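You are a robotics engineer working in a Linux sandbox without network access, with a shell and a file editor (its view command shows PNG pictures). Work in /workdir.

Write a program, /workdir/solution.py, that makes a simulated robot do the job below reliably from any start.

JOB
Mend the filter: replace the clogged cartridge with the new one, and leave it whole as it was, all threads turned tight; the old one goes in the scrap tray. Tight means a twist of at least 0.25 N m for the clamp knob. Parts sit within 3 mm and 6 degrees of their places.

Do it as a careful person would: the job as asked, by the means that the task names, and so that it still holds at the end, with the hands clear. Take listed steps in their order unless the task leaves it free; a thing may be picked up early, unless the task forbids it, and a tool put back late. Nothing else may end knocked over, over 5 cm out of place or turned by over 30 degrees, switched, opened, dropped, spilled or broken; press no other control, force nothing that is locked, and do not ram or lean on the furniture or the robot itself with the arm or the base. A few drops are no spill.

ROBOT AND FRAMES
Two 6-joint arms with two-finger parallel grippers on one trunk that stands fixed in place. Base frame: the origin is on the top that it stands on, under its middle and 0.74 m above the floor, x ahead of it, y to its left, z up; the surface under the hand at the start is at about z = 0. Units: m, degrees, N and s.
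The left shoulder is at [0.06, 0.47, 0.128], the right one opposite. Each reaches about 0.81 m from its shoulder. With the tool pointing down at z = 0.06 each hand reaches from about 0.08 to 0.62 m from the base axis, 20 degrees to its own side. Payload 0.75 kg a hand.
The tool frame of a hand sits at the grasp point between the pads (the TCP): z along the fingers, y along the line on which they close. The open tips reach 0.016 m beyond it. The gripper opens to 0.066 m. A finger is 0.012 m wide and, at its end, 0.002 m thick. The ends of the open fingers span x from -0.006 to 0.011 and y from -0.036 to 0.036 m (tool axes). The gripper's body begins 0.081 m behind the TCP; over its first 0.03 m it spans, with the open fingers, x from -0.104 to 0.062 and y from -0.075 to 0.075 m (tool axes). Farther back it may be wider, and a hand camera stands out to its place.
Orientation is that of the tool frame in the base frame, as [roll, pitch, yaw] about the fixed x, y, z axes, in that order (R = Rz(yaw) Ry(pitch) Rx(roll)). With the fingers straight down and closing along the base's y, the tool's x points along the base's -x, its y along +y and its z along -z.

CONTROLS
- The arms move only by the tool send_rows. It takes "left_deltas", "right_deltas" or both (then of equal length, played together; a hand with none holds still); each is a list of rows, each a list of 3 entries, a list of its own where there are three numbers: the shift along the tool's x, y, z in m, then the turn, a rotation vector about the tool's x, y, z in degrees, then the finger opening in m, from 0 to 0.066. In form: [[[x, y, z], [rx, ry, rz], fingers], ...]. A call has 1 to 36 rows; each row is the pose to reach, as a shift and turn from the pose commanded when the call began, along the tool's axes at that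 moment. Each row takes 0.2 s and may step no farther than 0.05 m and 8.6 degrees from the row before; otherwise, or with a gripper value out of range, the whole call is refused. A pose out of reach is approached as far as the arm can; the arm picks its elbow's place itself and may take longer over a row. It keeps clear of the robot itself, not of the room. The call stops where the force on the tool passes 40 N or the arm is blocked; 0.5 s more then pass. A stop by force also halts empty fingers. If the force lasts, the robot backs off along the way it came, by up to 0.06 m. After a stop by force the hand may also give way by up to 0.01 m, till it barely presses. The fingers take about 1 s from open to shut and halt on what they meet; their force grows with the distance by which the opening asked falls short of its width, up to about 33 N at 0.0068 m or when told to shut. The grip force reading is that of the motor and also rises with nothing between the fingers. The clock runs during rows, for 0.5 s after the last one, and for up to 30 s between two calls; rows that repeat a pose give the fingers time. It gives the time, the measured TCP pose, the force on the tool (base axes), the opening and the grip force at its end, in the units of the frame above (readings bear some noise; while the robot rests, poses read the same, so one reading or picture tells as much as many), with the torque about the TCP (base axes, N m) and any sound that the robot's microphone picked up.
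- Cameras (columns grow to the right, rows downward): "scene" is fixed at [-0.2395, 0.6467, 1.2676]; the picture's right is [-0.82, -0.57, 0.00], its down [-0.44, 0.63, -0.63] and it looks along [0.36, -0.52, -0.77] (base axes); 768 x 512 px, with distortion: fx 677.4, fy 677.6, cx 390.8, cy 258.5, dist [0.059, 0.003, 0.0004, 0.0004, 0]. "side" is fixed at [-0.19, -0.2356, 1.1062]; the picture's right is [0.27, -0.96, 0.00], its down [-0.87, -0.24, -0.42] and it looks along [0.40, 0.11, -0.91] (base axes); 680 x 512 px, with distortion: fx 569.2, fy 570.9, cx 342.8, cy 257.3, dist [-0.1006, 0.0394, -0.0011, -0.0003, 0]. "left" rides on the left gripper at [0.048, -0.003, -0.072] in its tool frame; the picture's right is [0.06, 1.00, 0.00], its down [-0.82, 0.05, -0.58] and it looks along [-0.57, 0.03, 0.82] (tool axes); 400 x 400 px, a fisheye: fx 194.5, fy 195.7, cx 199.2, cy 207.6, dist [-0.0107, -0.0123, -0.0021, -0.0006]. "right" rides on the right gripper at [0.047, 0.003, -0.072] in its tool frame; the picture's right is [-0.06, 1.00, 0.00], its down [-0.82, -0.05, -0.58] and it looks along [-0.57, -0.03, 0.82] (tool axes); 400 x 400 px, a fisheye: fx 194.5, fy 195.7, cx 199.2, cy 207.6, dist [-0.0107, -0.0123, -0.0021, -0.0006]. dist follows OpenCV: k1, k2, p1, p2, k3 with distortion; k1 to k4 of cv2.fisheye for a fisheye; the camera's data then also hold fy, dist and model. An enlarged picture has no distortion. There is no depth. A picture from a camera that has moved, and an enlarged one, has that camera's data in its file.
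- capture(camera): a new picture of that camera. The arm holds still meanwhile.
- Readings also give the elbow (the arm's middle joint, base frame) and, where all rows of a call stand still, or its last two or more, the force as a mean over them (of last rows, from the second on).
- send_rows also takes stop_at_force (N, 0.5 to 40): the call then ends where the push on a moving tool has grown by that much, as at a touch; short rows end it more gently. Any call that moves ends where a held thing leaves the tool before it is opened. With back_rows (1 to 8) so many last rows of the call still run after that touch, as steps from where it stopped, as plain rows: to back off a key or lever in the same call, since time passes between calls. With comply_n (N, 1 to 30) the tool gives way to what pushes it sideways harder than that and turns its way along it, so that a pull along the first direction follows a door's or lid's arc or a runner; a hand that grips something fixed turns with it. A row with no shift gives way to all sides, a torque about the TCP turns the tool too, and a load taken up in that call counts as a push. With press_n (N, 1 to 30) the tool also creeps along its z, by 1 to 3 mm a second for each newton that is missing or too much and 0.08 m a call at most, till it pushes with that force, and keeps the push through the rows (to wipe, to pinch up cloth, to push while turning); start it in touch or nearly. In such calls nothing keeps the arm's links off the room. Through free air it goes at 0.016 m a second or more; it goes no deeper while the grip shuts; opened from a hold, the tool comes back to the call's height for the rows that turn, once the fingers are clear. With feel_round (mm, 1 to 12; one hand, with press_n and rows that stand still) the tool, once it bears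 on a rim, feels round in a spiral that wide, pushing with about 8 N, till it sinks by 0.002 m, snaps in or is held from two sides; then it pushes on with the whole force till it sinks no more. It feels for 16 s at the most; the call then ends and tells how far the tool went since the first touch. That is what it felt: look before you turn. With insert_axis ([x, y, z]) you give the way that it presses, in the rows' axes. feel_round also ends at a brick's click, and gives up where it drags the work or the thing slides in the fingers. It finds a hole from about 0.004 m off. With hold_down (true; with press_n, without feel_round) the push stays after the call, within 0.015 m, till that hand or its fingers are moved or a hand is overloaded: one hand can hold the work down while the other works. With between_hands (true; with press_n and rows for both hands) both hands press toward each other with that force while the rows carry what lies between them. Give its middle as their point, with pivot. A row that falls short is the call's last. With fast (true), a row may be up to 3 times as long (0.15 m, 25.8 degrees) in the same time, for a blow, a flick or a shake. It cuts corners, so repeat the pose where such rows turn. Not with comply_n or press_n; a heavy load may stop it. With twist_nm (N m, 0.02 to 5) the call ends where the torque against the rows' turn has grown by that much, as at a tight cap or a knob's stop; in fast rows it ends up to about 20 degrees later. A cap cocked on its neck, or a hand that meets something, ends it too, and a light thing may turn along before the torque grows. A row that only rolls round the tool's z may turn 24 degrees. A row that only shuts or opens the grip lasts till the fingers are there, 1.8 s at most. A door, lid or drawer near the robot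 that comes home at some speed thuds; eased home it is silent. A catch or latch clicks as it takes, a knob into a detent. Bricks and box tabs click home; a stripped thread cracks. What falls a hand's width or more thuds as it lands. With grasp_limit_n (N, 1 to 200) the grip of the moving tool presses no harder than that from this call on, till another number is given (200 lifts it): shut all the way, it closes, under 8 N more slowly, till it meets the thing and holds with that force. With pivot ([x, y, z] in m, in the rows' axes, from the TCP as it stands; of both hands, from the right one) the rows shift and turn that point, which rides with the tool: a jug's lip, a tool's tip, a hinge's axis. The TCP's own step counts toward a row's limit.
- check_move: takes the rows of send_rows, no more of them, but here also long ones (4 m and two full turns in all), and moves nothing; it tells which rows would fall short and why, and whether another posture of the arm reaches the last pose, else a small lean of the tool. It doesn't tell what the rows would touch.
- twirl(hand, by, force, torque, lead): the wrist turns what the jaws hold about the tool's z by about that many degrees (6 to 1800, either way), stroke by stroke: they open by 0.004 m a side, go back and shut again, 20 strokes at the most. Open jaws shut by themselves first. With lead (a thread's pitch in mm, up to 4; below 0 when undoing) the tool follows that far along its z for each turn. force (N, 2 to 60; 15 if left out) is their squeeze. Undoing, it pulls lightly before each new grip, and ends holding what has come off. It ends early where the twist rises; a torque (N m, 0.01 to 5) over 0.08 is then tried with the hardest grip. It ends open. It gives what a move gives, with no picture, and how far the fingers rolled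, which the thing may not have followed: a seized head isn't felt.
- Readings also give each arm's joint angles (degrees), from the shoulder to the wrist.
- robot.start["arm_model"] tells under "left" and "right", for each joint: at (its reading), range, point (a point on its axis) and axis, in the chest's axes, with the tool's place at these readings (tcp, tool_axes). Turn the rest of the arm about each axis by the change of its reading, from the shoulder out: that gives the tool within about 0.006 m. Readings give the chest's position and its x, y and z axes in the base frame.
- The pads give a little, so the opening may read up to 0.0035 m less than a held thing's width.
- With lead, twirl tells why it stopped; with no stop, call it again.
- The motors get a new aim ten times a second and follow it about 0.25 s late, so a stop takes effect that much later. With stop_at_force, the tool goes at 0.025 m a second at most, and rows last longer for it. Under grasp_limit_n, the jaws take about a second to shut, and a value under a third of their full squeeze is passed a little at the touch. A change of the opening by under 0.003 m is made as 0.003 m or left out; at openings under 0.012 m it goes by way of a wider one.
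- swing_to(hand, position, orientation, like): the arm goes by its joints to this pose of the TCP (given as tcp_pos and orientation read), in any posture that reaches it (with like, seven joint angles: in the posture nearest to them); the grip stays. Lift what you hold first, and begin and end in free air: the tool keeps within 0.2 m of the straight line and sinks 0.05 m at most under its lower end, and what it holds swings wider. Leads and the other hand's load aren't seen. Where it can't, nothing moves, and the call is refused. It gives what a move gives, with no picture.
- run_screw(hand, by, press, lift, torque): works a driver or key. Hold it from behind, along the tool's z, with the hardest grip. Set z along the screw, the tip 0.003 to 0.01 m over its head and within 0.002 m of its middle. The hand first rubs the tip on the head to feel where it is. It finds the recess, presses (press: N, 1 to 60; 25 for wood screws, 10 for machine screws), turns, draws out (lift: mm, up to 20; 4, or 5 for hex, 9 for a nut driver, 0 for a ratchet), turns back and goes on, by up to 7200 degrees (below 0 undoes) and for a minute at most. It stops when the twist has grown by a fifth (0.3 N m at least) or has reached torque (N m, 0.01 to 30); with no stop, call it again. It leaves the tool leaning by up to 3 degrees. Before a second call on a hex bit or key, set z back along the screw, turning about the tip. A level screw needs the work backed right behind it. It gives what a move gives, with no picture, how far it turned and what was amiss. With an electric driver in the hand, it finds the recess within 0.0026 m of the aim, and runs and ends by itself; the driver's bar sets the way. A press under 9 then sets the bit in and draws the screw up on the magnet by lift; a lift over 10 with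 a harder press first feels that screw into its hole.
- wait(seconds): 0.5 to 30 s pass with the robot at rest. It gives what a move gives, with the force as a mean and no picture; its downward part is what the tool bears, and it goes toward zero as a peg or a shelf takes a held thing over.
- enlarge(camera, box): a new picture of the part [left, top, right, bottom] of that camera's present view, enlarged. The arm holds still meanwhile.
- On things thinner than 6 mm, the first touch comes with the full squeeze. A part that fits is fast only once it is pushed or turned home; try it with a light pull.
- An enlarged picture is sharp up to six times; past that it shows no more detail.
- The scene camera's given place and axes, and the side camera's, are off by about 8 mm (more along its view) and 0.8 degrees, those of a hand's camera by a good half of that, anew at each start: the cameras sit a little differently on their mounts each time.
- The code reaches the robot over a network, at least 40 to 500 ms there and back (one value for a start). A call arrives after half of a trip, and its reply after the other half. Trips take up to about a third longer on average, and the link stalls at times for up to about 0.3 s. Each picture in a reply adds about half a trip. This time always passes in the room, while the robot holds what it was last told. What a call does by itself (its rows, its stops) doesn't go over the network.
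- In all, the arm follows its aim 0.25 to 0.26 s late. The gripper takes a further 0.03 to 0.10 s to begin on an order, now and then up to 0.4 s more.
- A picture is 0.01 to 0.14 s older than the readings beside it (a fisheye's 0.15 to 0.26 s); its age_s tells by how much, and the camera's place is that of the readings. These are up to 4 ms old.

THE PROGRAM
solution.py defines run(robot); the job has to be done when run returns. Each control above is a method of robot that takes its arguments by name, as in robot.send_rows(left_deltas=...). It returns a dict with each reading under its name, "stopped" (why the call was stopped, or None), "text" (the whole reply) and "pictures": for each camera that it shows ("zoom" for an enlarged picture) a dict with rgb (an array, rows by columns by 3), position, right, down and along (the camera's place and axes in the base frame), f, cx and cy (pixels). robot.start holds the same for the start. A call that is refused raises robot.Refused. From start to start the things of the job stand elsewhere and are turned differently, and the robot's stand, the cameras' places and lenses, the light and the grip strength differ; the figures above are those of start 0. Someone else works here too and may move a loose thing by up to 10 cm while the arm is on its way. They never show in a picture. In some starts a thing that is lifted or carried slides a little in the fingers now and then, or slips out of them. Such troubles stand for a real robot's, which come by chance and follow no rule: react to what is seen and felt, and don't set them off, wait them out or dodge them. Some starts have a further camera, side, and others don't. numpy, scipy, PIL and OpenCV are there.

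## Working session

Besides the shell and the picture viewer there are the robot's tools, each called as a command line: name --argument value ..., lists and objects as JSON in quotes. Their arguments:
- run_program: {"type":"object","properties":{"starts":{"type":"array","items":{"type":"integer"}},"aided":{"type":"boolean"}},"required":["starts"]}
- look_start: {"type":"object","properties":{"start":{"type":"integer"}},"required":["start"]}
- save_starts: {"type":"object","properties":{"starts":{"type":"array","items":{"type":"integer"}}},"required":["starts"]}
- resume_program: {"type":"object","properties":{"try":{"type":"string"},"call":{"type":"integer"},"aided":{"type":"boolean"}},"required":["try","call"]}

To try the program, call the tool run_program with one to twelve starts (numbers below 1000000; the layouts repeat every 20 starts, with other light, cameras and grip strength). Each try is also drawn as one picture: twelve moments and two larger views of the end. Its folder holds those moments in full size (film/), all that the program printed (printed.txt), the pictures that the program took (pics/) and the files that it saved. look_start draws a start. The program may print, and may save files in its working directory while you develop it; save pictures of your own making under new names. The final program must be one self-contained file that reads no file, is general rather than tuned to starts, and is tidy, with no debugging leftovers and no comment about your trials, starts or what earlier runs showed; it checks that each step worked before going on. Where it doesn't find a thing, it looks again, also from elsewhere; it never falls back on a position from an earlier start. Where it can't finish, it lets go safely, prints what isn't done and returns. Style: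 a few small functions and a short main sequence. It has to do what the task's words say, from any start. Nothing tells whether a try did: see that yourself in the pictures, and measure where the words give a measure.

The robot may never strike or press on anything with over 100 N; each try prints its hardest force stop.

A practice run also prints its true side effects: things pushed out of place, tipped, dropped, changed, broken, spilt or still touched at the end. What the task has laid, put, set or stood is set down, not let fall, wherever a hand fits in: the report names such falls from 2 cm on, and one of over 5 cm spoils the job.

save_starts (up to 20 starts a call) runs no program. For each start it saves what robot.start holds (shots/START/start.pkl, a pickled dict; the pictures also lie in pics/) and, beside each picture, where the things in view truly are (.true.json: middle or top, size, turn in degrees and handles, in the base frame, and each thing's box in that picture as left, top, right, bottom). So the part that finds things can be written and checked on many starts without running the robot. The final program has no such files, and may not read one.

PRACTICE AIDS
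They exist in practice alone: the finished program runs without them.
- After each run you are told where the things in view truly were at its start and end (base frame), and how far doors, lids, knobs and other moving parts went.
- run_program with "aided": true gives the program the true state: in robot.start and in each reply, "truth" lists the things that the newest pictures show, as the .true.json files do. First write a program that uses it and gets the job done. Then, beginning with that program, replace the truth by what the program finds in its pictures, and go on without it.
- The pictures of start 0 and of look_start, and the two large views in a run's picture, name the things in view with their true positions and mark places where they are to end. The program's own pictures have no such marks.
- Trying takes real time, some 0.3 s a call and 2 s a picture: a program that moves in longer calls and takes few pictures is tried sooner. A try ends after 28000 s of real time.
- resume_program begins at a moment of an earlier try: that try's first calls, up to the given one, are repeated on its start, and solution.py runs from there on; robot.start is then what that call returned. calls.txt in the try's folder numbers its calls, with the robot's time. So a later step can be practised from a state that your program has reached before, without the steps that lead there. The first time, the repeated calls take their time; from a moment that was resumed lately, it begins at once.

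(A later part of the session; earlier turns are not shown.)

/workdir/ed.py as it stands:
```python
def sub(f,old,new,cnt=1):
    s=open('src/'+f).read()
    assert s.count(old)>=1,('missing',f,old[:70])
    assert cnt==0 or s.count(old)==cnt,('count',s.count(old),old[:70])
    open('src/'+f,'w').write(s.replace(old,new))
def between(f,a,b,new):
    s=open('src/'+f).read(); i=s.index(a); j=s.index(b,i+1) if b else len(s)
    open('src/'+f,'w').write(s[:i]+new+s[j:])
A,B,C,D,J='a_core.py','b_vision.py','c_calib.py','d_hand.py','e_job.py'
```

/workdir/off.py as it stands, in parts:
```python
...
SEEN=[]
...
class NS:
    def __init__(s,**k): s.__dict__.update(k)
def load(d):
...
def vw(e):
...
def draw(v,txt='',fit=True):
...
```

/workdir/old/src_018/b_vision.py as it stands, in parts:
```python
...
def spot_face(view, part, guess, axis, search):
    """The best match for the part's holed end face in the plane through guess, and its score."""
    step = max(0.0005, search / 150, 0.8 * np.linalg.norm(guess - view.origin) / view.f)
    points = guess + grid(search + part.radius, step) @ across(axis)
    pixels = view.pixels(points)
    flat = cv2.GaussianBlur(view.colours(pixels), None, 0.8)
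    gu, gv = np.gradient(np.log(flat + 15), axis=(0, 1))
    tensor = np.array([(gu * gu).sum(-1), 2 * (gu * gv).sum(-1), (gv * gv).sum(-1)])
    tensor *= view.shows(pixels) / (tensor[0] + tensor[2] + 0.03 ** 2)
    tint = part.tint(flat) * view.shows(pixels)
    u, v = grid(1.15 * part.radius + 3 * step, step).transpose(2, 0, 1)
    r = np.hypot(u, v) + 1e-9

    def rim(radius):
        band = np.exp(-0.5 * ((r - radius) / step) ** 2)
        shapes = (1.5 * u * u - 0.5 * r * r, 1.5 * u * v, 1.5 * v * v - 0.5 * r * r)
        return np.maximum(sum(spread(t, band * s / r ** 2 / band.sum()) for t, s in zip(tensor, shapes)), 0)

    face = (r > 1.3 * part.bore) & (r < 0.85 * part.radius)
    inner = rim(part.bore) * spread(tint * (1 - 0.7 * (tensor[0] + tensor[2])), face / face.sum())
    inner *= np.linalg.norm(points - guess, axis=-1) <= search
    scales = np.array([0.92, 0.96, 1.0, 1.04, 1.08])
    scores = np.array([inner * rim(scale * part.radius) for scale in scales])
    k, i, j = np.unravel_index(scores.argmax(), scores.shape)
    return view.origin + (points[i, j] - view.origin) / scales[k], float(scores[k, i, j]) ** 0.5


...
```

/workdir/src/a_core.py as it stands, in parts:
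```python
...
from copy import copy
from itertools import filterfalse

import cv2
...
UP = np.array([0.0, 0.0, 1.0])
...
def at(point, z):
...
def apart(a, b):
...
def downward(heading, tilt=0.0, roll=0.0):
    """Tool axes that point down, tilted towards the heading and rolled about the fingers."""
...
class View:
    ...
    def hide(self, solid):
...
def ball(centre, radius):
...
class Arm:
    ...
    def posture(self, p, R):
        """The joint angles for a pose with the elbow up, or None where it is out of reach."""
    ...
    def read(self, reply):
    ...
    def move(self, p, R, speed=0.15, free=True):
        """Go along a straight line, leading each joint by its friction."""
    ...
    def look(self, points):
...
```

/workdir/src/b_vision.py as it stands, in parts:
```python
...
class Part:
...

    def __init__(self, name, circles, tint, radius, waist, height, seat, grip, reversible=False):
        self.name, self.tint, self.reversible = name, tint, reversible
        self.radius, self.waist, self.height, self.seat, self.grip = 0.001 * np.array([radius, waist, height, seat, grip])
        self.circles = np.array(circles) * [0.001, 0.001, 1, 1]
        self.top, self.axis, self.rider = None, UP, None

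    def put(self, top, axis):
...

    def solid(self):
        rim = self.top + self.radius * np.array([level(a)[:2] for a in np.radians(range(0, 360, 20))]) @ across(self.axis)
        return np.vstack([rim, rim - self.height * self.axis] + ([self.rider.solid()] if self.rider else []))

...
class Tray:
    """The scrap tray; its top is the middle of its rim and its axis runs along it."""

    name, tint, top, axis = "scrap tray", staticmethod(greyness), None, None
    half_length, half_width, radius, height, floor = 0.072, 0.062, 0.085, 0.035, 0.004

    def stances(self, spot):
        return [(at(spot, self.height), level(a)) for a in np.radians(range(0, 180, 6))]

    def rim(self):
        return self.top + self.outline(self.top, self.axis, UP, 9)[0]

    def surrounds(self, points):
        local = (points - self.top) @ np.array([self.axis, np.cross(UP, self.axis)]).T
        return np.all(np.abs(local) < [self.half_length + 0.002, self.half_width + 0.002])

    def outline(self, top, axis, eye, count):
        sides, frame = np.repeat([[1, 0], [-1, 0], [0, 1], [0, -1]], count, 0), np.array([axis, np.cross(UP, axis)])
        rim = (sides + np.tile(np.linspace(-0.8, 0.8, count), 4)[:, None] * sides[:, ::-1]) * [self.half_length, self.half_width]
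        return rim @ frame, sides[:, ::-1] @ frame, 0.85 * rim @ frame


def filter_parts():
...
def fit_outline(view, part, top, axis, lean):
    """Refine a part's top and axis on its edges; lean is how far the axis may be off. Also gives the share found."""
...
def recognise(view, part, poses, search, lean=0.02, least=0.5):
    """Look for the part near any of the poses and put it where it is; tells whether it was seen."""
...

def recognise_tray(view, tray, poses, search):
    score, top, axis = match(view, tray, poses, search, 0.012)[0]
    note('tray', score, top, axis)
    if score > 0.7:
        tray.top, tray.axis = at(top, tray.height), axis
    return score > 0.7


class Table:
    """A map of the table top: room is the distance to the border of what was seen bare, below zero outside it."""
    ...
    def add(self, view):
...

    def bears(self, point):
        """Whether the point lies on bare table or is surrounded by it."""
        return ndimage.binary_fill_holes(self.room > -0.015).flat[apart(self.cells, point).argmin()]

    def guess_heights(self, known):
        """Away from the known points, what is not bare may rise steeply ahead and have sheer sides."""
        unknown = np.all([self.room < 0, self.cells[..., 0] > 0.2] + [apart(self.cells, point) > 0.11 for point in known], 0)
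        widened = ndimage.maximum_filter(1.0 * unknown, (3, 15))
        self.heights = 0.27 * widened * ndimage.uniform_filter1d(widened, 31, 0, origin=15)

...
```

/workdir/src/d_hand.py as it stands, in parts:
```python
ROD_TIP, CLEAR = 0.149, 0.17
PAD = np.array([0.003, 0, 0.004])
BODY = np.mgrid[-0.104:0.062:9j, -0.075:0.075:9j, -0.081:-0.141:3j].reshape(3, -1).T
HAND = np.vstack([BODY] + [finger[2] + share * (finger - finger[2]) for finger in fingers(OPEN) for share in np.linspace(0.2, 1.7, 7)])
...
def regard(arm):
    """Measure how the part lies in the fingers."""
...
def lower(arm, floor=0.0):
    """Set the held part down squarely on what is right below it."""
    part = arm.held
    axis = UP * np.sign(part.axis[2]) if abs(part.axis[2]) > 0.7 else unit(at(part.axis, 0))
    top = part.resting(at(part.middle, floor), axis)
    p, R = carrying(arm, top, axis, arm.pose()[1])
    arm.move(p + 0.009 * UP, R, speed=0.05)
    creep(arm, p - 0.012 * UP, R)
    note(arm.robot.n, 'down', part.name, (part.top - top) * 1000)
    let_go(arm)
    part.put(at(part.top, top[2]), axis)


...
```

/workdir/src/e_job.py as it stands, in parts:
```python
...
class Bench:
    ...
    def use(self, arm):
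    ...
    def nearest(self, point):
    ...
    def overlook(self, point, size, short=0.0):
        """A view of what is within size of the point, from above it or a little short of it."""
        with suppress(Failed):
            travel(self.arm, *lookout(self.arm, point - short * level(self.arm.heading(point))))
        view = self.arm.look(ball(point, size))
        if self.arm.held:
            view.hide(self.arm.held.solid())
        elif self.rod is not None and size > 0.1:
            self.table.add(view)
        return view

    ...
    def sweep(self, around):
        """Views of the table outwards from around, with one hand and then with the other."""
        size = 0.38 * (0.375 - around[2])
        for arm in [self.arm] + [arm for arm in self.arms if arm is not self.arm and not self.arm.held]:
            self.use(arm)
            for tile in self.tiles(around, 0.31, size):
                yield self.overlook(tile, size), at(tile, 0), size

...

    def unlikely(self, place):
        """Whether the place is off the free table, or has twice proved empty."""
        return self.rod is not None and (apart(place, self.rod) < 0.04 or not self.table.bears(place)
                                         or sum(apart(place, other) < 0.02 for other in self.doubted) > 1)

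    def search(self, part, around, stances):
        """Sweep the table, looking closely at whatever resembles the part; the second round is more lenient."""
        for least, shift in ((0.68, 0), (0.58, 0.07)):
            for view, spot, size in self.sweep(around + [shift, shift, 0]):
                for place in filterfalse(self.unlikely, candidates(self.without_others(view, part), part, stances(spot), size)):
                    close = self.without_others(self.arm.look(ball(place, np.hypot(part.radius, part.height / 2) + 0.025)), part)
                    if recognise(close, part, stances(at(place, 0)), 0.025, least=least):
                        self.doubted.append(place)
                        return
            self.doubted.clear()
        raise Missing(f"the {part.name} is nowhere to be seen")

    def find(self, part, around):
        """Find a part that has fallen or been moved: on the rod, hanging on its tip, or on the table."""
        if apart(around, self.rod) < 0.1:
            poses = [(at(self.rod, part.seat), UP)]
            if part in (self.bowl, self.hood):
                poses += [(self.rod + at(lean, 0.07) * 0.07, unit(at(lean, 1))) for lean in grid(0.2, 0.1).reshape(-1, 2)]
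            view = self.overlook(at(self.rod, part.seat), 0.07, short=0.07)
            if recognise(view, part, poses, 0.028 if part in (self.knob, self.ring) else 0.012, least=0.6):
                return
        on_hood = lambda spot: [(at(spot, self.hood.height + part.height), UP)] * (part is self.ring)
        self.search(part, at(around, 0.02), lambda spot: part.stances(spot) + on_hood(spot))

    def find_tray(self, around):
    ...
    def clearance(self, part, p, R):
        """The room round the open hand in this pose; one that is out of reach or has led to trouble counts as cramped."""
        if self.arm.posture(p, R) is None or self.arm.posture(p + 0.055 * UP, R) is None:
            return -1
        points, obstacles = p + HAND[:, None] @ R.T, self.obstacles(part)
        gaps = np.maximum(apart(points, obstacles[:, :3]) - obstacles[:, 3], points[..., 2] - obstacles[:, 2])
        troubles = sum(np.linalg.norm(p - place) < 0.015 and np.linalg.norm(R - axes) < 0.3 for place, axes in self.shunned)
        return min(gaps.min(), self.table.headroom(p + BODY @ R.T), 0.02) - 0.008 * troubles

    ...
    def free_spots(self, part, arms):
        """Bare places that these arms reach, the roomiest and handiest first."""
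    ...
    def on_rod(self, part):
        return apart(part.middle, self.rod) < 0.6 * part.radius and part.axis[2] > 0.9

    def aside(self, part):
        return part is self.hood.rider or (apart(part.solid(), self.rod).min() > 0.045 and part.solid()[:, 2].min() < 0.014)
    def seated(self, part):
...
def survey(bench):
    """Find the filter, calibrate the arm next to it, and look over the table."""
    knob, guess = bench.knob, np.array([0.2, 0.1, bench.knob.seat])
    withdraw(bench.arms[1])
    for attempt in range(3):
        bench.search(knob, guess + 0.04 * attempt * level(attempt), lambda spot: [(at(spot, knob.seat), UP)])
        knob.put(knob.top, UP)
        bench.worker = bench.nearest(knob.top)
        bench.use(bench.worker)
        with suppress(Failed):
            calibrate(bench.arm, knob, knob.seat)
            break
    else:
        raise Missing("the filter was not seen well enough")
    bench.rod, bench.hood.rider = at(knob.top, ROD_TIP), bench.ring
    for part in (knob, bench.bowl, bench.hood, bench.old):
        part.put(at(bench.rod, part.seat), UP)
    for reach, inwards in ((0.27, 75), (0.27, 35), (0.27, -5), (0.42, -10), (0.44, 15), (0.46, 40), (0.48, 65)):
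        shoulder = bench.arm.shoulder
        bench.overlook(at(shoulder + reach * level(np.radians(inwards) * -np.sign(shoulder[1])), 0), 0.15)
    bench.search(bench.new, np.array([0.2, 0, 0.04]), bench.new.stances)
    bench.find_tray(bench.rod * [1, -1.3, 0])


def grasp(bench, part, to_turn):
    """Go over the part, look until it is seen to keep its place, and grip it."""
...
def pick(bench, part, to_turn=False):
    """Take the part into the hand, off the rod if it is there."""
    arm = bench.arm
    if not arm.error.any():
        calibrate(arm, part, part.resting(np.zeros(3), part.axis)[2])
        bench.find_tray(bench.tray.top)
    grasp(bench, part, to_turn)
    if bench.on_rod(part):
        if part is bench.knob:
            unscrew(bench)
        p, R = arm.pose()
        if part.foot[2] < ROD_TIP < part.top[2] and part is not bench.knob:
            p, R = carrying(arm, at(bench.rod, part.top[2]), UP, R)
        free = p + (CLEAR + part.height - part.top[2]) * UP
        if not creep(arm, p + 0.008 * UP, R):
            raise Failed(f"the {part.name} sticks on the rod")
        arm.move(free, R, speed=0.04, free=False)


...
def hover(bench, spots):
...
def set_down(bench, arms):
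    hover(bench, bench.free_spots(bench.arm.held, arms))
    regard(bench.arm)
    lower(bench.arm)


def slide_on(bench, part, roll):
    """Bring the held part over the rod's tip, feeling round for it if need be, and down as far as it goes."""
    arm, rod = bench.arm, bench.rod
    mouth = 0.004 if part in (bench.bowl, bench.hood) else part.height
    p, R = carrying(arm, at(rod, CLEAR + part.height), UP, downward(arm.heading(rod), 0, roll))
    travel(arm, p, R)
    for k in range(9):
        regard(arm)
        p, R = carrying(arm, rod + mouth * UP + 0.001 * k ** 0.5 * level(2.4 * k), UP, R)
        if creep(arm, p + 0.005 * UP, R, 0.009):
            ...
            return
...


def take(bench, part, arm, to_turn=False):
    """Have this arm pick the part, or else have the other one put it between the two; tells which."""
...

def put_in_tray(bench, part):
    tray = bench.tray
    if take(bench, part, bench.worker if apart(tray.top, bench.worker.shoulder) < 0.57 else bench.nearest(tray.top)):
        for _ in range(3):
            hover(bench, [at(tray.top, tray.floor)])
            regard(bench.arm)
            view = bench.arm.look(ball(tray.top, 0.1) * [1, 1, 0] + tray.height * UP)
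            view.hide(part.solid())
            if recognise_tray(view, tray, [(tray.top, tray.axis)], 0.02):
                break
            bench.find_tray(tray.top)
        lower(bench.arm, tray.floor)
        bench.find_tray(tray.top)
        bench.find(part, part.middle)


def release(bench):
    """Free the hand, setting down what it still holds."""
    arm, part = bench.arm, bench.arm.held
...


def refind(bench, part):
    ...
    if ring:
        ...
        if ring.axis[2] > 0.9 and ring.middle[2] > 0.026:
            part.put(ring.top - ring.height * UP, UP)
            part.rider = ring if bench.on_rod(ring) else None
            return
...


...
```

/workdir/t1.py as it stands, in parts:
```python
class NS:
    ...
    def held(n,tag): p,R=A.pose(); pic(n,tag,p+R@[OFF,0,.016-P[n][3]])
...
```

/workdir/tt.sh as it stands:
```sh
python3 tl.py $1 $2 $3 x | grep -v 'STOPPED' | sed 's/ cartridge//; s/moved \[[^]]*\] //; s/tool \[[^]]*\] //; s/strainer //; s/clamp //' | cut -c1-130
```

run_program --starts '[128,130,132,133,135,137,138,159]' --aided true

```text
start 128: the program ran to its end; ended at 846 s after 438 calls; force stops 0; side effects: none; picture: runs/030_start128/film.png
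truly, at the start (base frame, m): new cartridge middle [0.13, -0.026, 0.036], turned 33.0 degrees; strainer hood middle [0.335, 0.1, 0.092], turned -90.0 degrees; filter bowl middle [0.335, 0.1, 0.082], turned -90.0 degrees; clamp knob middle [0.335, 0.1, 0.144], turned -90.0 degrees; clogged cartridge middle [0.335, 0.1, 0.066], turned -90.0 degrees; scrap tray top [0.345, -0.235, 0.004], turned -90.0 degrees; scrap tray middle [0.345, -0.235, 0.018], turned -90.0 degrees; leaflet middle [0.621, 0.047, 0.133], turned -96.0 degrees
truly, at the end (base frame, m): new cartridge middle [0.13, -0.026, 0.036], turned 33.0 degrees; strainer hood middle [0.331, 0.099, 0.13], turned -82.0 degrees; filter bowl middle [0.212, 0.154, 0.052], turned -100.0 degrees; clamp knob middle [0.325, 0.238, 0.01], turned -177.0 degrees; clogged cartridge middle [0.335, 0.1, 0.066], turned -90.0 degrees; scrap tray top [0.345, -0.235, 0.004], turned -90.0 degrees; scrap tray middle [0.345, -0.235, 0.018], turned -90.0 degrees
166 put_aside bowl MISHAP DROP [0.335, 0.1, 0.106] 7
219 put_aside strainer hood MISHAP DROP [0.331, 0.099, 0.13] 58
Not finished, the cartridge is not replaced: the strainer hood is nowhere to be seen

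start 130: the program ran to its end; ended at 2536 s after 1820 calls; force stops 0; side effects: none; picture: runs/030_start130/film.png
truly, at the start (base frame, m): new cartridge middle [0.206, -0.057, 0.036], turned 116.0 degrees; strainer hood middle [0.185, 0.15, 0.092], turned -90.0 degrees; filter bowl middle [0.185, 0.15, 0.082], turned -90.0 degrees; clamp knob middle [0.185, 0.15, 0.144], turned -90.0 degrees; clogged cartridge middle [0.185, 0.15, 0.066], turned -90.0 degrees; scrap tray top [0.195, -0.185, 0.004], turned -90.0 degrees; leaflet middle [0.436, 0.216, 0.133], turned -92.0 degrees; scrap tray middle [0.195, -0.185, 0.018], turned -90.0 degrees
truly, at the end (base frame, m): new cartridge middle [0.301, 0.195, 0.036], turned -153.0 degrees; strainer hood middle [0.182, 0.152, 0.129], turned -106.0 degrees; spacer ring middle [0.019, 0.108, 0.01], turned 154.0 degrees; filter bowl middle [0.265, 0.346, 0.052], turned -8.0 degrees; clamp knob middle [0.205, 0.293, 0.01], turned 67.0 degrees; clogged cartridge middle [0.185, 0.149, 0.066], turned -93.0 degrees; scrap tray top [0.195, -0.185, 0.004], turned -90.0 degrees; leaflet middle [0.474, 0.218, 0.133], turned -86.0 degrees; scrap tray middle [0.195, -0.185, 0.018], turned -90.0 degrees
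161 put_aside bowl MISHAP DROP [0.182, 0.152, 0.105] 12
214 put_aside strainer hood MISHAP DROP [0.182, 0.149, 0.13] 57
402 put_aside clogged cartridge MISHAP the clogged cartridge is not where it was
626 put_aside clogged cartridge MISHAP the fingers missed the clogged cartridge
867 put_on new cartridge MISHAP the new cartridge does not go onto the rod
966 put_on new cartridge MISHAP the new cartridge does not go onto the rod
1053 put_on new cartridge MISHAP the new cartridge does not go onto the rod
1139 put_on new cartridge MISHAP the new cartridge does not go onto the rod
1230 put_on new cartridge MISHAP the new cartridge does not go onto the rod
1340 put_on new cartridge MISHAP the new cartridge does not go onto the rod
1375 put_on new cartridge MISHAP the new cartridge is not where it was
1438 put_on new cartridge MISHAP the new cartridge does not go onto the rod
1527 put_on new cartridge MISHAP the new cartridge does not go onto the rod
1618 put_on new cartridge MISHAP the new cartridge does not go onto the rod
1702 put_on new cartridge MISHAP the new cartridge does not go onto the rod
1790 put_on new cartridge MISHAP the new cartridge does not go onto the rod
Not finished, the filter is not put together again: gave up on the new cartridge: the new cartridge does not go onto the rod

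start 132: the program ran to its end; ended at 792 s after 436 calls; force stops 0; side effects: none; picture: runs/030_start132/film.png
truly, at the start (base frame, m): new cartridge middle [0.138, 0.077, 0.036], turned 120.0 degrees; strainer hood middle [0.235, 0.1, 0.092], turned -90.0 degrees; spacer ring middle [0.235, 0.1, 0.115], turned -90.0 degrees; filter bowl middle [0.235, 0.1, 0.082], turned -90.0 degrees; clamp knob middle [0.235, 0.1, 0.144], turned -90.0 degrees; clogged cartridge middle [0.235, 0.1, 0.066], turned -90.0 degrees; scrap tray top [0.178, -0.104, 0.004], turned -34.0 degrees; leaflet middle [0.554, 0.129, 0.133], turned -86.0 degrees; scrap tray middle [0.178, -0.104, 0.018], turned -34.0 degrees
truly, at the end (base frame, m): new cartridge middle [0.138, 0.077, 0.036], turned 120.0 degrees; strainer hood middle [0.238, 0.101, 0.13], turned -83.0 degrees; spacer ring middle [0.446, 0.119, 0.013], turned 179.0 degrees; filter bowl middle [0.327, 0.218, 0.052], turned -67.0 degrees; clamp knob middle [0.235, 0.241, 0.01], turned 74.0 degrees; clogged cartridge middle [0.236, 0.1, 0.066], turned -91.0 degrees; scrap tray top [0.178, -0.104, 0.004], turned -34.0 degrees
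175 put_aside bowl MISHAP DROP [0.232, 0.097, 0.105] 13
219 put_aside strainer hood MISHAP DROP [0.238, 0.101, 0.13] 57
Not finished, the cartridge is not replaced: the strainer hood is nowhere to be seen

start 133: the program ran to its end; ended at 984 s after 524 calls; force stops 0; side effects: none; picture: runs/030_start133/film.png
truly, at the start (base frame, m): new cartridge middle [0.153, 0.148, 0.036], turned -39.0 degrees; strainer hood middle [0.235, 0.1, 0.092], turned -90.0 degrees; filter bowl middle [0.235, 0.1, 0.082], turned -90.0 degrees; clamp knob middle [0.235, 0.1, 0.144], turned -90.0 degrees; clogged cartridge middle [0.235, 0.1, 0.066], turned -90.0 degrees; scrap tray top [0.182, -0.116, 0.004], turned -5.0 degrees; leaflet middle [0.534, 0.186, 0.133], turned -93.0 degrees
truly, at the end (base frame, m): new cartridge middle [0.153, 0.148, 0.036], turned -39.0 degrees; strainer hood middle [0.231, 0.1, 0.13], turned -87.0 degrees; spacer ring middle [-0.011, 0.146, 0.01], turned -26.0 degrees; filter bowl middle [0.203, 0.24, 0.052], turned -86.0 degrees; clamp knob middle [0.282, 0.231, 0.01], turned 71.0 degrees; clogged cartridge middle [0.235, 0.1, 0.066], turned -90.0 degrees; scrap tray top [0.182, -0.116, 0.004], turned -5.0 degrees; leaflet middle [0.534, 0.186, 0.133], turned -93.0 degrees
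184 put_aside bowl MISHAP DROP [0.234, 0.1, 0.106] 7
225 put_aside strainer hood MISHAP DROP [0.231, 0.1, 0.13] 58
306 put_aside clogged cartridge MISHAP the clogged cartridge is not where it was
Not finished, the cartridge is not replaced: the clogged cartridge is nowhere to be seen

start 135: the program ran to its end; ended at 795 s after 415 calls; force stops 0; side effects: none; picture: runs/030_start135/film.png
truly, at the start (base frame, m): new cartridge middle [0.174, 0.036, 0.036], turned 171.0 degrees; strainer hood middle [0.285, 0.15, 0.092], turned -90.0 degrees; filter bowl middle [0.285, 0.15, 0.082], turned -90.0 degrees; clamp knob middle [0.285, 0.15, 0.144], turned -90.0 degrees; clogged cartridge middle [0.285, 0.15, 0.066], turned -90.0 degrees; scrap tray top [0.295, -0.185, 0.004], turned -90.0 degrees; leaflet middle [0.536, 0.151, 0.133], turned -75.0 degrees; scrap tray middle [0.295, -0.185, 0.018], turned -90.0 degrees
truly, at the end (base frame, m): new cartridge middle [0.174, 0.036, 0.036], turned 171.0 degrees; strainer hood middle [0.285, 0.146, 0.13], turned -146.0 degrees; spacer ring middle [0.33, -0.048, 0.01], turned -96.0 degrees; filter bowl middle [0.206, 0.28, 0.052], turned -87.0 degrees; clamp knob middle [0.286, 0.291, 0.01], turned 47.0 degrees; clogged cartridge middle [0.286, 0.149, 0.066], turned -90.0 degrees; scrap tray top [0.296, -0.19, 0.004], turned -92.0 degrees; scrap tray middle [0.296, -0.19, 0.018], turned -92.0 degrees
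180 put_aside bowl MISHAP DROP [0.285, 0.149, 0.106] 7
223 put_aside strainer hood MISHAP DROP [0.285, 0.146, 0.13] 58
Not finished, the cartridge is not replaced: the strainer hood is nowhere to be seen

start 137: the program ran to its end; ended at 943 s after 650 calls; force stops 0; side effects: none; picture: runs/030_start137/film.png
truly, at the start (base frame, m): new cartridge middle [0.135, 0.002, 0.036], turned -123.0 degrees; strainer hood middle [0.185, 0.15, 0.092], turned -90.0 degrees; filter bowl middle [0.185, 0.15, 0.082], turned -90.0 degrees; clamp knob middle [0.185, 0.15, 0.144], turned -90.0 degrees; clogged cartridge middle [0.185, 0.15, 0.066], turned -90.0 degrees; scrap tray top [0.195, -0.185, 0.004], turned -90.0 degrees; leaflet middle [0.403, 0.137, 0.133], turned -85.0 degrees; scrap tray middle [0.195, -0.185, 0.018], turned -90.0 degrees
truly, at the end (base frame, m): new cartridge middle [0.185, 0.15, 0.066], turned -111.0 degrees; strainer hood middle [0.186, 0.15, 0.092], turned -45.0 degrees; filter bowl middle [0.185, 0.151, 0.082], turned -130.0 degrees; clamp knob middle [0.185, 0.15, 0.144], turned 162.0 degrees; clogged cartridge middle [0.198, -0.19, 0.024], turned 178.0 degrees; scrap tray top [0.195, -0.19, 0.004], turned -91.0 degrees; leaflet middle [0.403, 0.137, 0.133], turned -85.0 degrees; scrap tray middle [0.195, -0.19, 0.018], turned -91.0 degrees
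174 put_aside bowl MISHAP DROP [0.184, 0.15, 0.082] 0
223 put_aside strainer hood MISHAP DROP [0.186, 0.148, 0.139] 39
263 put_aside strainer hood MISHAP the left hand cannot reach [ 0.231 -0.011  0.057]
289 put_aside clogged cartridge MISHAP DROP [0.231, -0.068, 0.02] 90

start 138: the program ran to its end; ended at 1017 s after 603 calls; force stops 0; side effects: none; picture: runs/030_start138/film.png
truly, at the start (base frame, m): new cartridge middle [0.16, 0.043, 0.036], turned 124.0 degrees; strainer hood middle [0.185, 0.15, 0.092], turned -90.0 degrees; spacer ring middle [0.185, 0.15, 0.115], turned -90.0 degrees; filter bowl middle [0.185, 0.15, 0.082], turned -90.0 degrees; clamp knob middle [0.185, 0.15, 0.144], turned -90.0 degrees; clogged cartridge middle [0.185, 0.15, 0.066], turned -90.0 degrees; scrap tray top [0.195, -0.185, 0.004], turned -90.0 degrees; leaflet middle [0.39, 0.269, 0.133], turned -99.0 degrees; scrap tray middle [0.195, -0.185, 0.018], turned -90.0 degrees
truly, at the end (base frame, m): new cartridge middle [0.185, 0.15, 0.066], turned 132.0 degrees; strainer hood middle [0.185, 0.15, 0.092], turned -59.0 degrees; spacer ring middle [0.185, 0.149, 0.115], turned -113.0 degrees; filter bowl middle [0.185, 0.149, 0.082], turned -91.0 degrees; clamp knob middle [0.185, 0.15, 0.144], turned 144.0 degrees; clogged cartridge middle [0.205, -0.055, 0.02], turned 152.0 degrees; scrap tray top [0.195, -0.186, 0.004], turned -90.0 degrees; leaflet middle [0.39, 0.269, 0.133], turned -99.0 degrees; scrap tray middle [0.195, -0.186, 0.018], turned -90.0 degrees
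169 put_aside bowl MISHAP DROP [0.186, 0.15, 0.106] 6
218 put_aside strainer hood MISHAP DROP [0.185, 0.15, 0.092] 0
269 put_aside clogged cartridge MISHAP DROP [0.235, -0.048, 0.02] 90
Not finished, the clogged cartridge is not in the scrap tray: the scrap tray is nowhere to be seen

start 159: the program ran to its end; ended at 821 s after 446 calls; force stops 0; side effects: none; picture: runs/030_start159/film.png
truly, at the start (base frame, m): new cartridge middle [0.148, 0.027, 0.036], turned -74.0 degrees; strainer hood middle [0.115, -0.1, 0.092], turned 90.0 degrees; filter bowl middle [0.115, -0.1, 0.082], turned 90.0 degrees; clamp knob middle [0.115, -0.1, 0.144], turned 90.0 degrees; clogged cartridge middle [0.115, -0.1, 0.066], turned 90.0 degrees; scrap tray top [0.105, 0.235, 0.004], turned 90.0 degrees; scrap tray middle [0.105, 0.235, 0.018], turned 90.0 degrees
truly, at the end (base frame, m): new cartridge middle [0.148, 0.027, 0.036], turned -74.0 degrees; strainer hood middle [0.115, -0.1, 0.092], turned 81.0 degrees; spacer ring middle [0.115, -0.096, 0.153], turned 92.0 degrees; filter bowl middle [0.209, -0.214, 0.052], turned 68.0 degrees; clamp knob middle [0.249, -0.142, 0.01], turned -163.0 degrees; clogged cartridge middle [0.115, -0.099, 0.066], turned 89.0 degrees; scrap tray top [0.105, 0.235, 0.004], turned 90.0 degrees; scrap tray middle [0.105, 0.235, 0.018], turned 90.0 degrees
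185 put_aside bowl MISHAP DROP [0.114, -0.099, 0.106] 9
233 put_aside strainer hood MISHAP DROP [0.115, -0.1, 0.092] 0
Not finished, the cartridge is not replaced: the spacer ring is nowhere to be seen
```

```bash
cd /workdir; python tl.py 030_start138 520 610 | grep -v "saw" | cut -c1-150 | head -30; echo; sh tt.sh 030_start130 214 640 | grep "saw hood\|saw clog\|MISHAP\|==" | awk '$(NF-5)>0.57 || /MISHAP|==/' | head -30; echo; sh tt.sh 030_start137 223 290 | grep -v creep | head -30
```

```text
522 close clogged cartridge 0.037
choose True 0.0153 [0.1887 -0.1624 0.0292] [67.8 8.9 118.8 1.2 52.3 24.6]
tray 0.5632 [0.1907 -0.1901 0.0349] [1. 0. 0.]
tray 0.0629 [0.1802 -0.1827 0.0246] [-1. 0.3 0. ]
tray 0.4853 [0.1704 -0.1915 0.0261] [-1. 0.1 0. ]
tray 0.5549 [0.1897 -0.202 0.0339] [-1. 0.1 0. ]
tray 0.2968 [0.1907 -0.1702 0.0388] [-1. 0.2 0. ]
tray 0.4262 [0.2285 -0.189 0.0309] [1. 0. 0.]
tray 0.2299 [0.0707 -0.4457 0.0266] [0.7 0.7 0. ]
tray 0.1104 [0.0183 0.021 0.026 ] [-1. 0.1 0. ]
tray 0.1463 [0.2703 -0.2181 0.0433] [-1. 0.3 0. ]
tray 0.1603 [0.3444 0.0801 0.0281] [-0.9 0.4 0. ]
tray 0.312 [-0.2231 -0.198 0.0459] [-0.7 0.7 0. ]
tray 0.2899 [0.1914 -0.5833 0.0264] [1. 0. 0.]
tray 0.1402 [0.3033 0.143 0.0462] [0.9 0.5 0. ]
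tray 0.0740 [0.5473 -0.2838 0.0281] [-1. 0.1 0. ]
tray 0.305 [-0.1656 -0.425 0.044 ] [1. 0. 0.]
tray 0.3011 [-0.201 0.0148 0.0328] [0. 1. 0.]
tray 0.2318 [-0.0271 0.1792 0.0294] [-0.5 0.9 0. ]
tray 0.3102 [0.3481 -0.593 0.0269] [-1. 0.2 0. ]
tray 0.109 [0.2865 0.1253 0.0242] [1. 0. 0.]
tray 0.0532 [0.5403 -0.4383 0.0438] [-1. 0.1 0. ]
tray 0.1814 [0.3816 0.0377 0.0295] [0.1 1. 0. ]
tray 0.1992 [-0.2175 0.1285 0.0466] [1. 0. 0.]
tray 0.2236 [0.4182 -0.5896 0.0394] [-1. 0.2 0. ]
tray 0.1482 [0.4286 0.2112 0.0282] [0.3 1. 0. ]
choose True 0.0194 [0.2129 -0.0366 0.0256] [71.4 29.5 86.4 0.2 64.4 -9.9]
59(0.1,0.7,-1.6|2) 56(0.0,0.6,-0.6|2) 54(-0.5,0.6,-1.4|4) 51(-0.1,0.4,-1.2|2) 48(0.8,1.3,0.4|2) 45(0.9,1.6,0.7|2) 42(0.2,0.5,-1.6|2) 39(0.4,-0.4,-2.3|
603 END 79.56

214 MISHAP DROP [0.182, 0.149, 0.13] 57
291 #86 saw hood [0.1641 0.1105 0.0393] axis [-0.43, -0.9, -0.04] 0.65 0.52 T[0.182, 0.149, 0.13] 57
358 #130 saw hood [0.1839 0.0981 0.0438] axis [0.87, -0.5, 0.0] 0.70 0.62 T[0.182, 0.149, 0.13] 57
399 #156 saw hood [0.4763 0.1037 0.029 ] axis [-0.36, -0.93, -0.01] 0.68 0.64 T[0.182, 0.149, 0.13] 57
399 ===== put_aside spacer ring


223 SOUND heard thud
223 MISHAP DROP [0.186, 0.148, 0.139] 39
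228 #44 saw spacer ring [0.1861 0.171 0.0942] axis [0.01, -0.0, 1.0] 0.11 0.36 T[0.118, 0.253, 0.01] 180
231 #46 saw spacer ring [0.1112 0.2522 0.019 ] axis [0.0, 0.01, 1.0] 0.87 0.78 T[0.118, 0.253, 0.01] 180
233 #47 saw hood [0.1771 0.1526 0.1434] axis [-0.05, 0.14, 0.99] 0.75 0.71 T[0.186, 0.148, 0.139] 39
choose True 0.0171 [0.1773 0.1521 0.1395] [-72.1 -2.7 110.2 -5.1 69.1 -24.5]
236 #48 saw hood [0.1767 0.153 0.1462] axis [-0.16, 0.26, 0.95] 0.67 0.61 T[0.186, 0.148, 0.139] 39
240 #49 saw hood [0.1769 0.1535 0.1466] axis [-0.29, 0.51, 0.81] 0.72 0.92 T[0.186, 0.148, 0.139] 39
248 close hood 0.0438
choose True 0.0093 [0.2309 0.0097 0.0238] [-72.3 57.6 39.4 -7.6 109.2 -12. ]
253 #50 saw hood [0.23 0.0107 0.0704] axis [0.04, 0.01, 1.0] 0.93 0.99 T[0.236, 0.011, 0.058] 2
261 down hood [0.6 -1.8 -0. ]
263 MISHAP the left hand cannot reach [0.231 -0.011 0.057]
270 #52 saw hood [0.2315 0.0044 0.0192] axis [0.01, 0.01, 1.0] 0.84 0.73 T[0.237, 0.009, 0.014] 0
270 ===== put_aside spacer ring
270 ===== put_aside clogged
choose True 0.0184 [0.1793 0.1495 0.092 ] [-69.8 2.5 113.6 -1.1 62.5 -28.6]
273 #53 saw clogged [0.1792 0.1506 0.1047] axis [0.01, 0.01, 1.0] 0.71 0.86 T[0.185, 0.15, 0.066] 0
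277 #54 saw clogged [0.1792 0.1507 0.104 ] axis [0.01, 0.01, 1.0] 0.71 0.89 T[0.185, 0.15, 0.066] 0
283 close clogged 0.037
289 SOUND heard thud, thud
289 MISHAP DROP [0.231, -0.068, 0.02] 90
awk: cmd. line:1: (FILENAME=- FNR=52) fatal: attempt to access field -1
```

```bash
cd /workdir && grep -h "^tray" runs/02[2-9]_*/trace.txt | awk '$2>0.5{printf "%.2f ", $2}' | tr ' ' '\n' | sort | uniq -c | awk '{printf "%s:%s ", $2,$1}'; echo; grep "^tray" runs/030_start138/trace.txt | head -6; python - <<'EOF'
from off import *
L,_=load('runs/030_start138'); es=[e for e in L if 505<e['n']<545 and 'fits' not in e][:4]
for s,n in ((128,219),(130,214),(132,219),(133,225),(135,223)):
    L,_=load(f'runs/030_start{s}'); es+=[e for e in L if e['n']>n and any(f['name']=='strainer hood' for f in e.get('fits',[]))][:1]
L,_=load('runs/030_start130'); es+=[L[130],L[156]]
L,_=load('runs/030_start159'); es+=[e for e in L if e['n']>233][:1]
ims=[]
for e in es:
    if 'fits' in e: fit_outline.last=e['fits'][-1]['fit']
    ims.append(cv2.resize(draw(vw(e),str(e['n']),'fits' in e),(330,330)))
while len(ims)<12: ims.append(ims[0]*0)
cv2.imwrite('v/a.png',np.vstack([np.hstack(ims[i:i+4]) for i in (0,4,8)]))
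EOF
```

```text
0.70:1 0.72:1 0.75:1 0.76:1 0.77:2 0.78:2 0.79:3 0.80:4 0.81:4 0.82:6 0.83:6 0.84:7 0.85:8 0.86:7 0.87:4 0.88:9 0.89:13 0.90:17 0.91:10 0.92:9 0.93:9 0.94:15 0.95:35 0.96:35 0.97:13 
tray 0.9086 [ 0.1929 -0.1794  0.0401] [1. 0. 0.]
tray 0.9632 [ 0.1897 -0.1891  0.0349] [1. 0. 0.]
tray 0.5632 [ 0.1907 -0.1901  0.0349] [1. 0. 0.]
tray 0.06295 [ 0.1802 -0.1827  0.0246] [-1.   0.3  0. ]
tray 0.4853 [ 0.1704 -0.1915  0.0261] [-1.   0.1  0. ]
tray 0.5549 [ 0.1897 -0.202   0.0339] [-1.   0.1  0. ]
```

View /workdir/v/a.png

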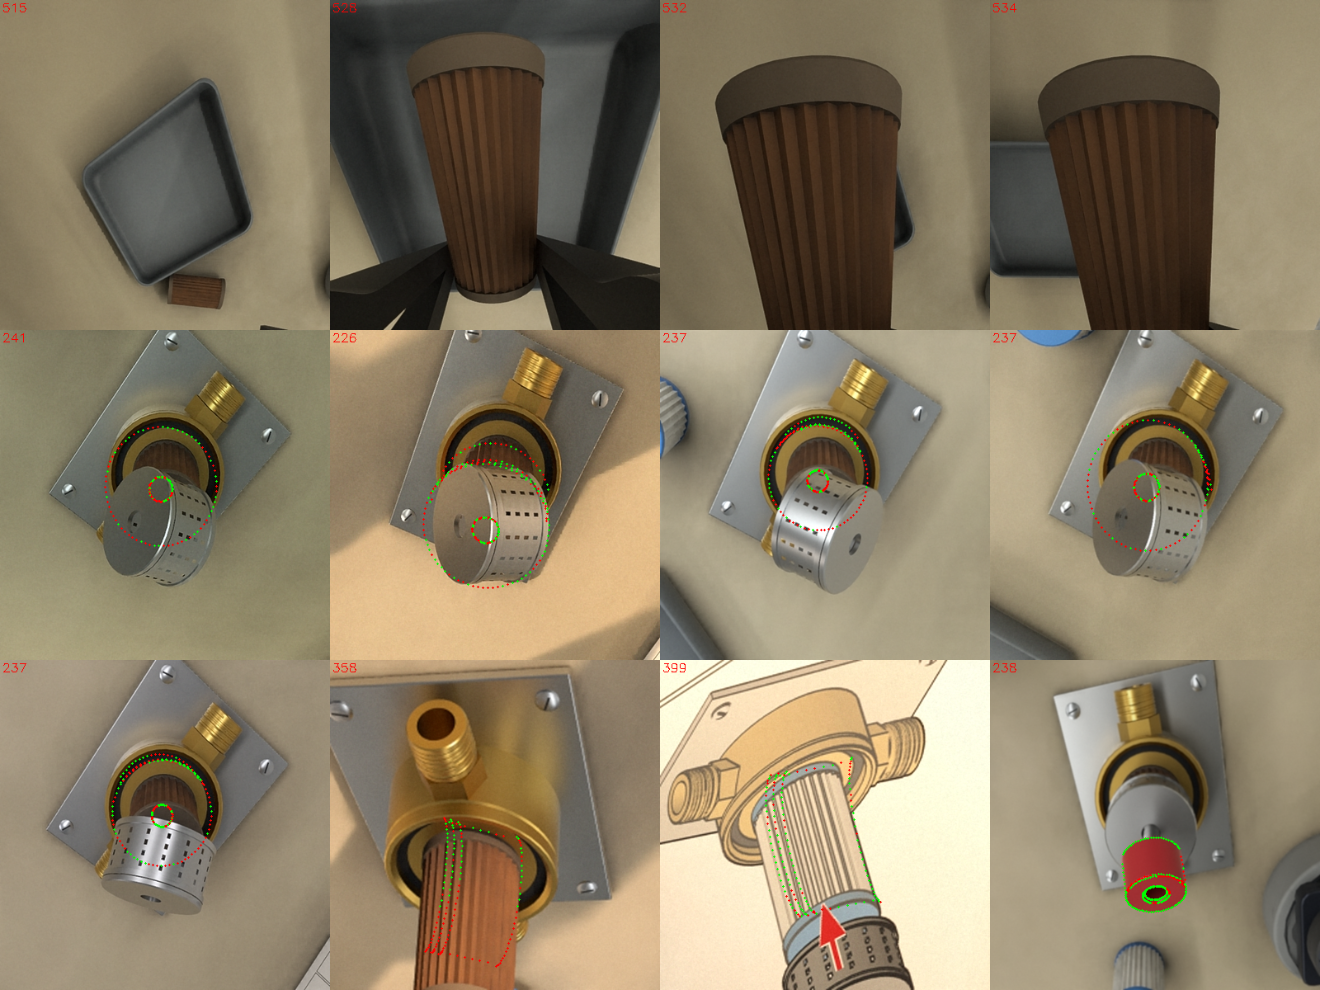

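```bash
cd /workdir && python - <<'EOF'
from ed import *
# parts: mouth attribute and perched poses
sub(B,'''    def __init__(self, name, circles, tint, radius, waist, height, seat, grip, reversible=False):
        self.name, self.tint, self.reversible = name, tint, reversible
''','''    def __init__(self, name, circles, tint, radius, waist, height, seat, grip, reversible=False):
        self.name, self.tint, self.reversible = name, tint, reversible
        self.bore = 0.004 if waist < radius else 0.001 * height
''')
sub(B,'''    def solid(self):
''','''    def perches(self, tip, tilts):
        """Poses in which the part may be caught on the tip of the rod."""
        axes = [-downward(heading, -np.radians(tilt))[:, 2] for tilt in tilts for heading in np.arange(0, 6.28, 12 / (tilt + 1))]
        return [(tip + (self.bore - 0.5 * self.height - 0.003) * UP + 0.5 * self.height * axis, axis) for axis in axes]

    def solid(self):
''')
between(J,"            poses = [(at(self.rod, part.seat), UP)]\n","            view = self.overlook(at(self.rod","            poses = [(at(self.rod, part.seat), UP)] + part.perches(self.rod, range(0, 61 if part is self.hood else 21, 10))\n")
sub(J,"else 0.012, least=0.6):","else 0.012, 0.05, least=0.65):")
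sub(J,"part.axis[2] > 0.9\n\n    def aside","part.axis[2] > 0.4\n\n    def aside")
sub(J,"    mouth = 0.004 if part in (bench.bowl, bench.hood) else part.height\n","")
s=open('src/'+J).read(); open('src/'+J,'w').write(s.replace('mouth','part.bore'))
sub(J,"        if part.foot[2] < ROD_TIP < part.top[2] and part is not bench.knob:\n","        rise = CLEAR - part.solid()[:, 2].min()\n        if part is bench.bowl and part.top[2] > ROD_TIP:\n")
sub(J,"        free = p + (CLEAR + part.height - part.top[2]) * UP\n","")
sub(J,"arm.move(free, R, speed=0.04, free=False)","arm.move(p + rise * UP, R, speed=0.04, free=False)")
sub(J,"part.rider = ring if bench.on_rod(ring) else None","part.rider = ring if bench.seated(ring) else None")
sub(J,"part.put(ring.top - ring.height * UP, UP)","part.put(ring.foot, UP)")
# unlikely places
between(B,"    def bears(self, point):","    def guess_heights",'''    def bears(self, point):
        """Whether the point lies on bare table or is closely surrounded by it."""
        return (ndimage.binary_fill_holes(self.room > -0.015) & (self.room > -0.04)).flat[apart(self.cells, point).argmin()]

''')
between(J,"    def unlikely(self, place):","    def search(",'''    def likely(self, place):
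        """Whether a loose part can be there: on the table or in the tray, at a place that has not twice proved empty."""
        if self.tray.top is None:
            return self.rod is None or self.table.bears(place)
        return ((self.table.bears(place) or self.tray.surrounds(place)) and apart(place, self.rod) > 0.04
                and sum(apart(place, other) < 0.02 for other in self.doubted) < 2)

''')
sub(J,"filterfalse(self.unlikely,","filter(self.likely,")
sub(A,"from itertools import filterfalse\n","")
sub(J,'''    bench.search(bench.new, np.array([0.2, 0, 0.04]), bench.new.stances)
    bench.find_tray(bench.rod * [1, -1.3, 0])
''','''    bench.find_tray(bench.rod * [1, -1.3, 0])
    bench.use(bench.worker)
    bench.search(bench.new, np.array([0.2, 0, 0.04]), bench.new.stances)
''')
sub(J,'''        if self.tray.top is None:
            return self.rod is None or self.table.bears(place)
        return ((self.table.bears(place) or self.tray.surrounds(place)) and apart(place, self.rod) > 0.04
                and sum(apart(place, other) < 0.02 for other in self.doubted) < 2)
''','''        return self.rod is None or ((self.table.bears(place) or self.tray.surrounds(place)) and apart(place, self.rod) > 0.04
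                                    and sum(apart(place, other) < 0.02 for other in self.doubted) < 2)
''')
# body depth and back-off reach
sub(D,"-0.081:-0.141:3j]","-0.081:-0.221:5j]")
sub(J,"        if self.arm.posture(p, R) is None or self.arm.posture(p + 0.055 * UP, R) is None:\n","        if any(self.arm.posture(p + 0.055 * way, R) is None for way in (0, UP, -R[:, 2])):\n")
# tray
between(J,"def put_in_tray(bench, part):","def release(",'''def put_in_tray(bench, part):
    """Set the part in the tray, or back on the table if the tray seems to have gone; then see where both are."""
    tray, spot = bench.tray, at(part.middle, 0)
    if take(bench, part, bench.worker if apart(tray.top, bench.worker.shoulder) < 0.57 else bench.nearest(tray.top)):
        hover(bench, [at(tray.top, tray.floor)])
        view, expected = bench.arm.look(ball(tray.top, 0.1) * [1, 1, 0] + tray.height * UP), tray.top
        view.hide(part.solid())
        if tray.steady or recognise_tray(view, tray, [(tray.top, tray.axis)], 0.02, least=0.5):
            lower(bench.arm, tray.floor)
        else:
            hover(bench, [spot])
            lower(bench.arm)
        bench.find_tray(tray.top)
        tray.steady = apart(tray.top, expected) < 0.015
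        bench.find(part, part.middle)


''')
sub(J,"    hover(bench, bench.free_spots(bench.arm.held, arms))\n    regard(bench.arm)\n","    hover(bench, bench.free_spots(bench.arm.held, arms))\n")
sub(D,'''right below it."""
    part = arm.held
''','''right below it."""
    part = arm.held
    regard(arm)
''')
sub(B,'''    name, tint, top, axis = "scrap tray", staticmethod(greyness), None, None''','''    name, tint, top, axis, steady = "scrap tray", staticmethod(greyness), None, None, False''')
sub(B,"def recognise_tray(view, tray, poses, search):","def recognise_tray(view, tray, poses, search, least=0.7):")
sub(B,"    if score > 0.7:\n","    if score > least:\n"); sub(B,"    return score > 0.7\n","    return score > least\n")
sub(J,'''        if self.arm.held:
            view.hide(self.arm.held.solid())
        elif self.rod is not None and size > 0.1:
''','''        if self.rod is not None and size > 0.1:
''')
sub(J,"[arm for arm in self.arms if arm is not self.arm and not self.arm.held]","[arm for arm in self.arms if arm is not self.arm]")
EOF
cat > /tmp/t.py <<'EOF'
import sys,time; sys.path.insert(0,'/workdir')
from off import *
# on-rod recognition on every logged on-rod check of run 030
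for d in sorted(glob.glob('runs/030_*')):
    L,rb=load(d); P={p.name:p for p in filter_parts()}; k=0
    for e in L:
        for f in e.get('fits',[])[:1]:
            part=P[f['name']]
            if e['pose'][0][2]>.29 and f['search'] in (.012,.028) and k<7:
                k+=1; rod=at(f['poses'][0][0],ROD_TIP); t0=time.time()
                poses=[(at(rod,part.seat),UP)]+part.perches(rod,range(0,61 if 'hood' in part.name else 21,10))
                ok=recognise(vw(e),part,poses,f['search'],.05,.65); s=SEEN[-1]; t=e['truth'][{'bowl':'filter bowl'}.get(part.name,part.name)]
                print(d[-3:],part.name[:8],ok,f'{s[0]:.2f} {s[1]:.2f}',((s[2]-s[3]*part.height/2)*1e3).round(),round(np.degrees(np.arccos(s[3][2]))),t['centre'],t['tilt'],f'{time.time()-t0:.1f}s')
EOF
OMP_NUM_THREADS=1 python /tmp/t.py; python - <<'EOF'
import glob,pickle,numpy as np
# room at the new cartridge's true place right after the survey would be needed > -0.04: rebuild maps from the logged views
import sys; sys.path.insert(0,'/workdir')
from off import *
out=[]
for d in sorted(glob.glob('runs/02[89]_*')):
    L,rb=load(d); T=Table()
    for e in L:
        if e['tag']=='' and e['error'].any() and 'fits' not in e: T.add(vw(e))
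        if any(f['name']=='new cartridge' for f in e.get('fits',[])):
            p=e['fits'][0]['top']; out.append(f"{d[-3:]}:{T.read(T.room,p[None])[0]*1e3:.0f}"); break
print(*out)
EOF
```

```text
128 bowl False 0.78 0.53 [334.  94. 101.] 1 [0.335, 0.1, 0.106] 7 0.2s
128 spacer r False 0.08 0.51 [320. 125. 163.] 21 [0.064, 0.353, 0.013] 90 0.1s
128 strainer True 0.71 0.81 [324.  95. 129.] 58 [0.331, 0.099, 0.13] 58 0.5s
130 bowl True 0.92 0.78 [176. 152. 105.] 12 [0.182, 0.152, 0.105] 12 0.1s
130 spacer r False 0.20 0.47 [172. 170.  93.] 3 [0.019, 0.108, 0.01] 0 0.2s
130 strainer True 0.73 0.76 [176. 148. 130.] 57 [0.182, 0.149, 0.13] 57 0.7s
130 clogged  False 0.53 0.43 [176. 157.  47.] 1 [0.185, 0.149, 0.066] 0 0.2s
132 bowl False 0.78 0.54 [241.  95. 101.] 11 [0.232, 0.097, 0.105] 13 0.1s
132 spacer r False 0.03 0.38 [217. 122. 122.] 1 [0.446, 0.119, 0.013] 90 0.1s
132 strainer True 0.71 0.76 [245. 106. 130.] 58 [0.238, 0.101, 0.13] 57 0.7s
133 bowl False 0.77 0.54 [244.  98. 103.] 1 [0.234, 0.1, 0.106] 7 0.2s
133 spacer r False 0.07 0.46 [242. 125. 150.] 11 [-0.011, 0.146, 0.01] 180 0.2s
133 strainer True 0.69 0.72 [235. 100. 129.] 58 [0.231, 0.1, 0.13] 58 0.5s
133 clogged  False 0.46 0.40 [236. 111.  67.] 1 [0.235, 0.1, 0.066] 0 0.1s
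135 bowl True 0.83 0.86 [280. 148. 105.] 7 [0.285, 0.149, 0.106] 7 0.1s
135 spacer r False 0.14 0.42 [277. 176. 119.] 4 [0.33, -0.048, 0.01] 180 0.2s
135 strainer False 0.59 0.76 [280. 145. 130.] 57 [0.285, 0.146, 0.13] 58 0.7s
137 bowl True 0.82 0.69 [179. 148.  81.] 1 [0.184, 0.15, 0.082] 0 0.1s
137 spacer r False 0.11 0.36 [184. 173.  95.] 5 [0.118, 0.253, 0.01] 180 0.2s
137 strainer True 0.81 0.74 [181. 146. 132.] 36 [0.186, 0.148, 0.139] 39 0.5s
137 clogged  False 0.35 0.53 [175. 154. 181.] 30 [0.231, -0.068, 0.02] 90 0.1s
138 bowl True 0.84 0.68 [182. 154. 107.] 1 [0.186, 0.15, 0.106] 6 0.1s
138 spacer r True 0.70 0.62 [186. 148. 115.] 0 [0.185, 0.149, 0.115] 0 0.3s
138 clogged  False 0.40 0.35 [192. 158.  88.] 1 [0.211, -0.084, 0.019] 90 0.2s
159 bowl False 0.75 0.57 [ 109. -104.  106.] 8 [0.114, -0.099, 0.106] 9 0.2s
159 spacer r True 0.71 0.77 [113. -98. 152.] 32 [0.115, -0.096, 0.153] 32 0.4s
101:-14 103:-15 107:-12 112:52 113:-17 114:-15 115:-16 116:-18 117:-10 118:-15 119:-14 127:-14 120:-15 121:-16 122:-9 123:-13 124:-15 125:-16 126:-16 128:-14 129:-17 139:-14 t31:-15 t34:-12
```

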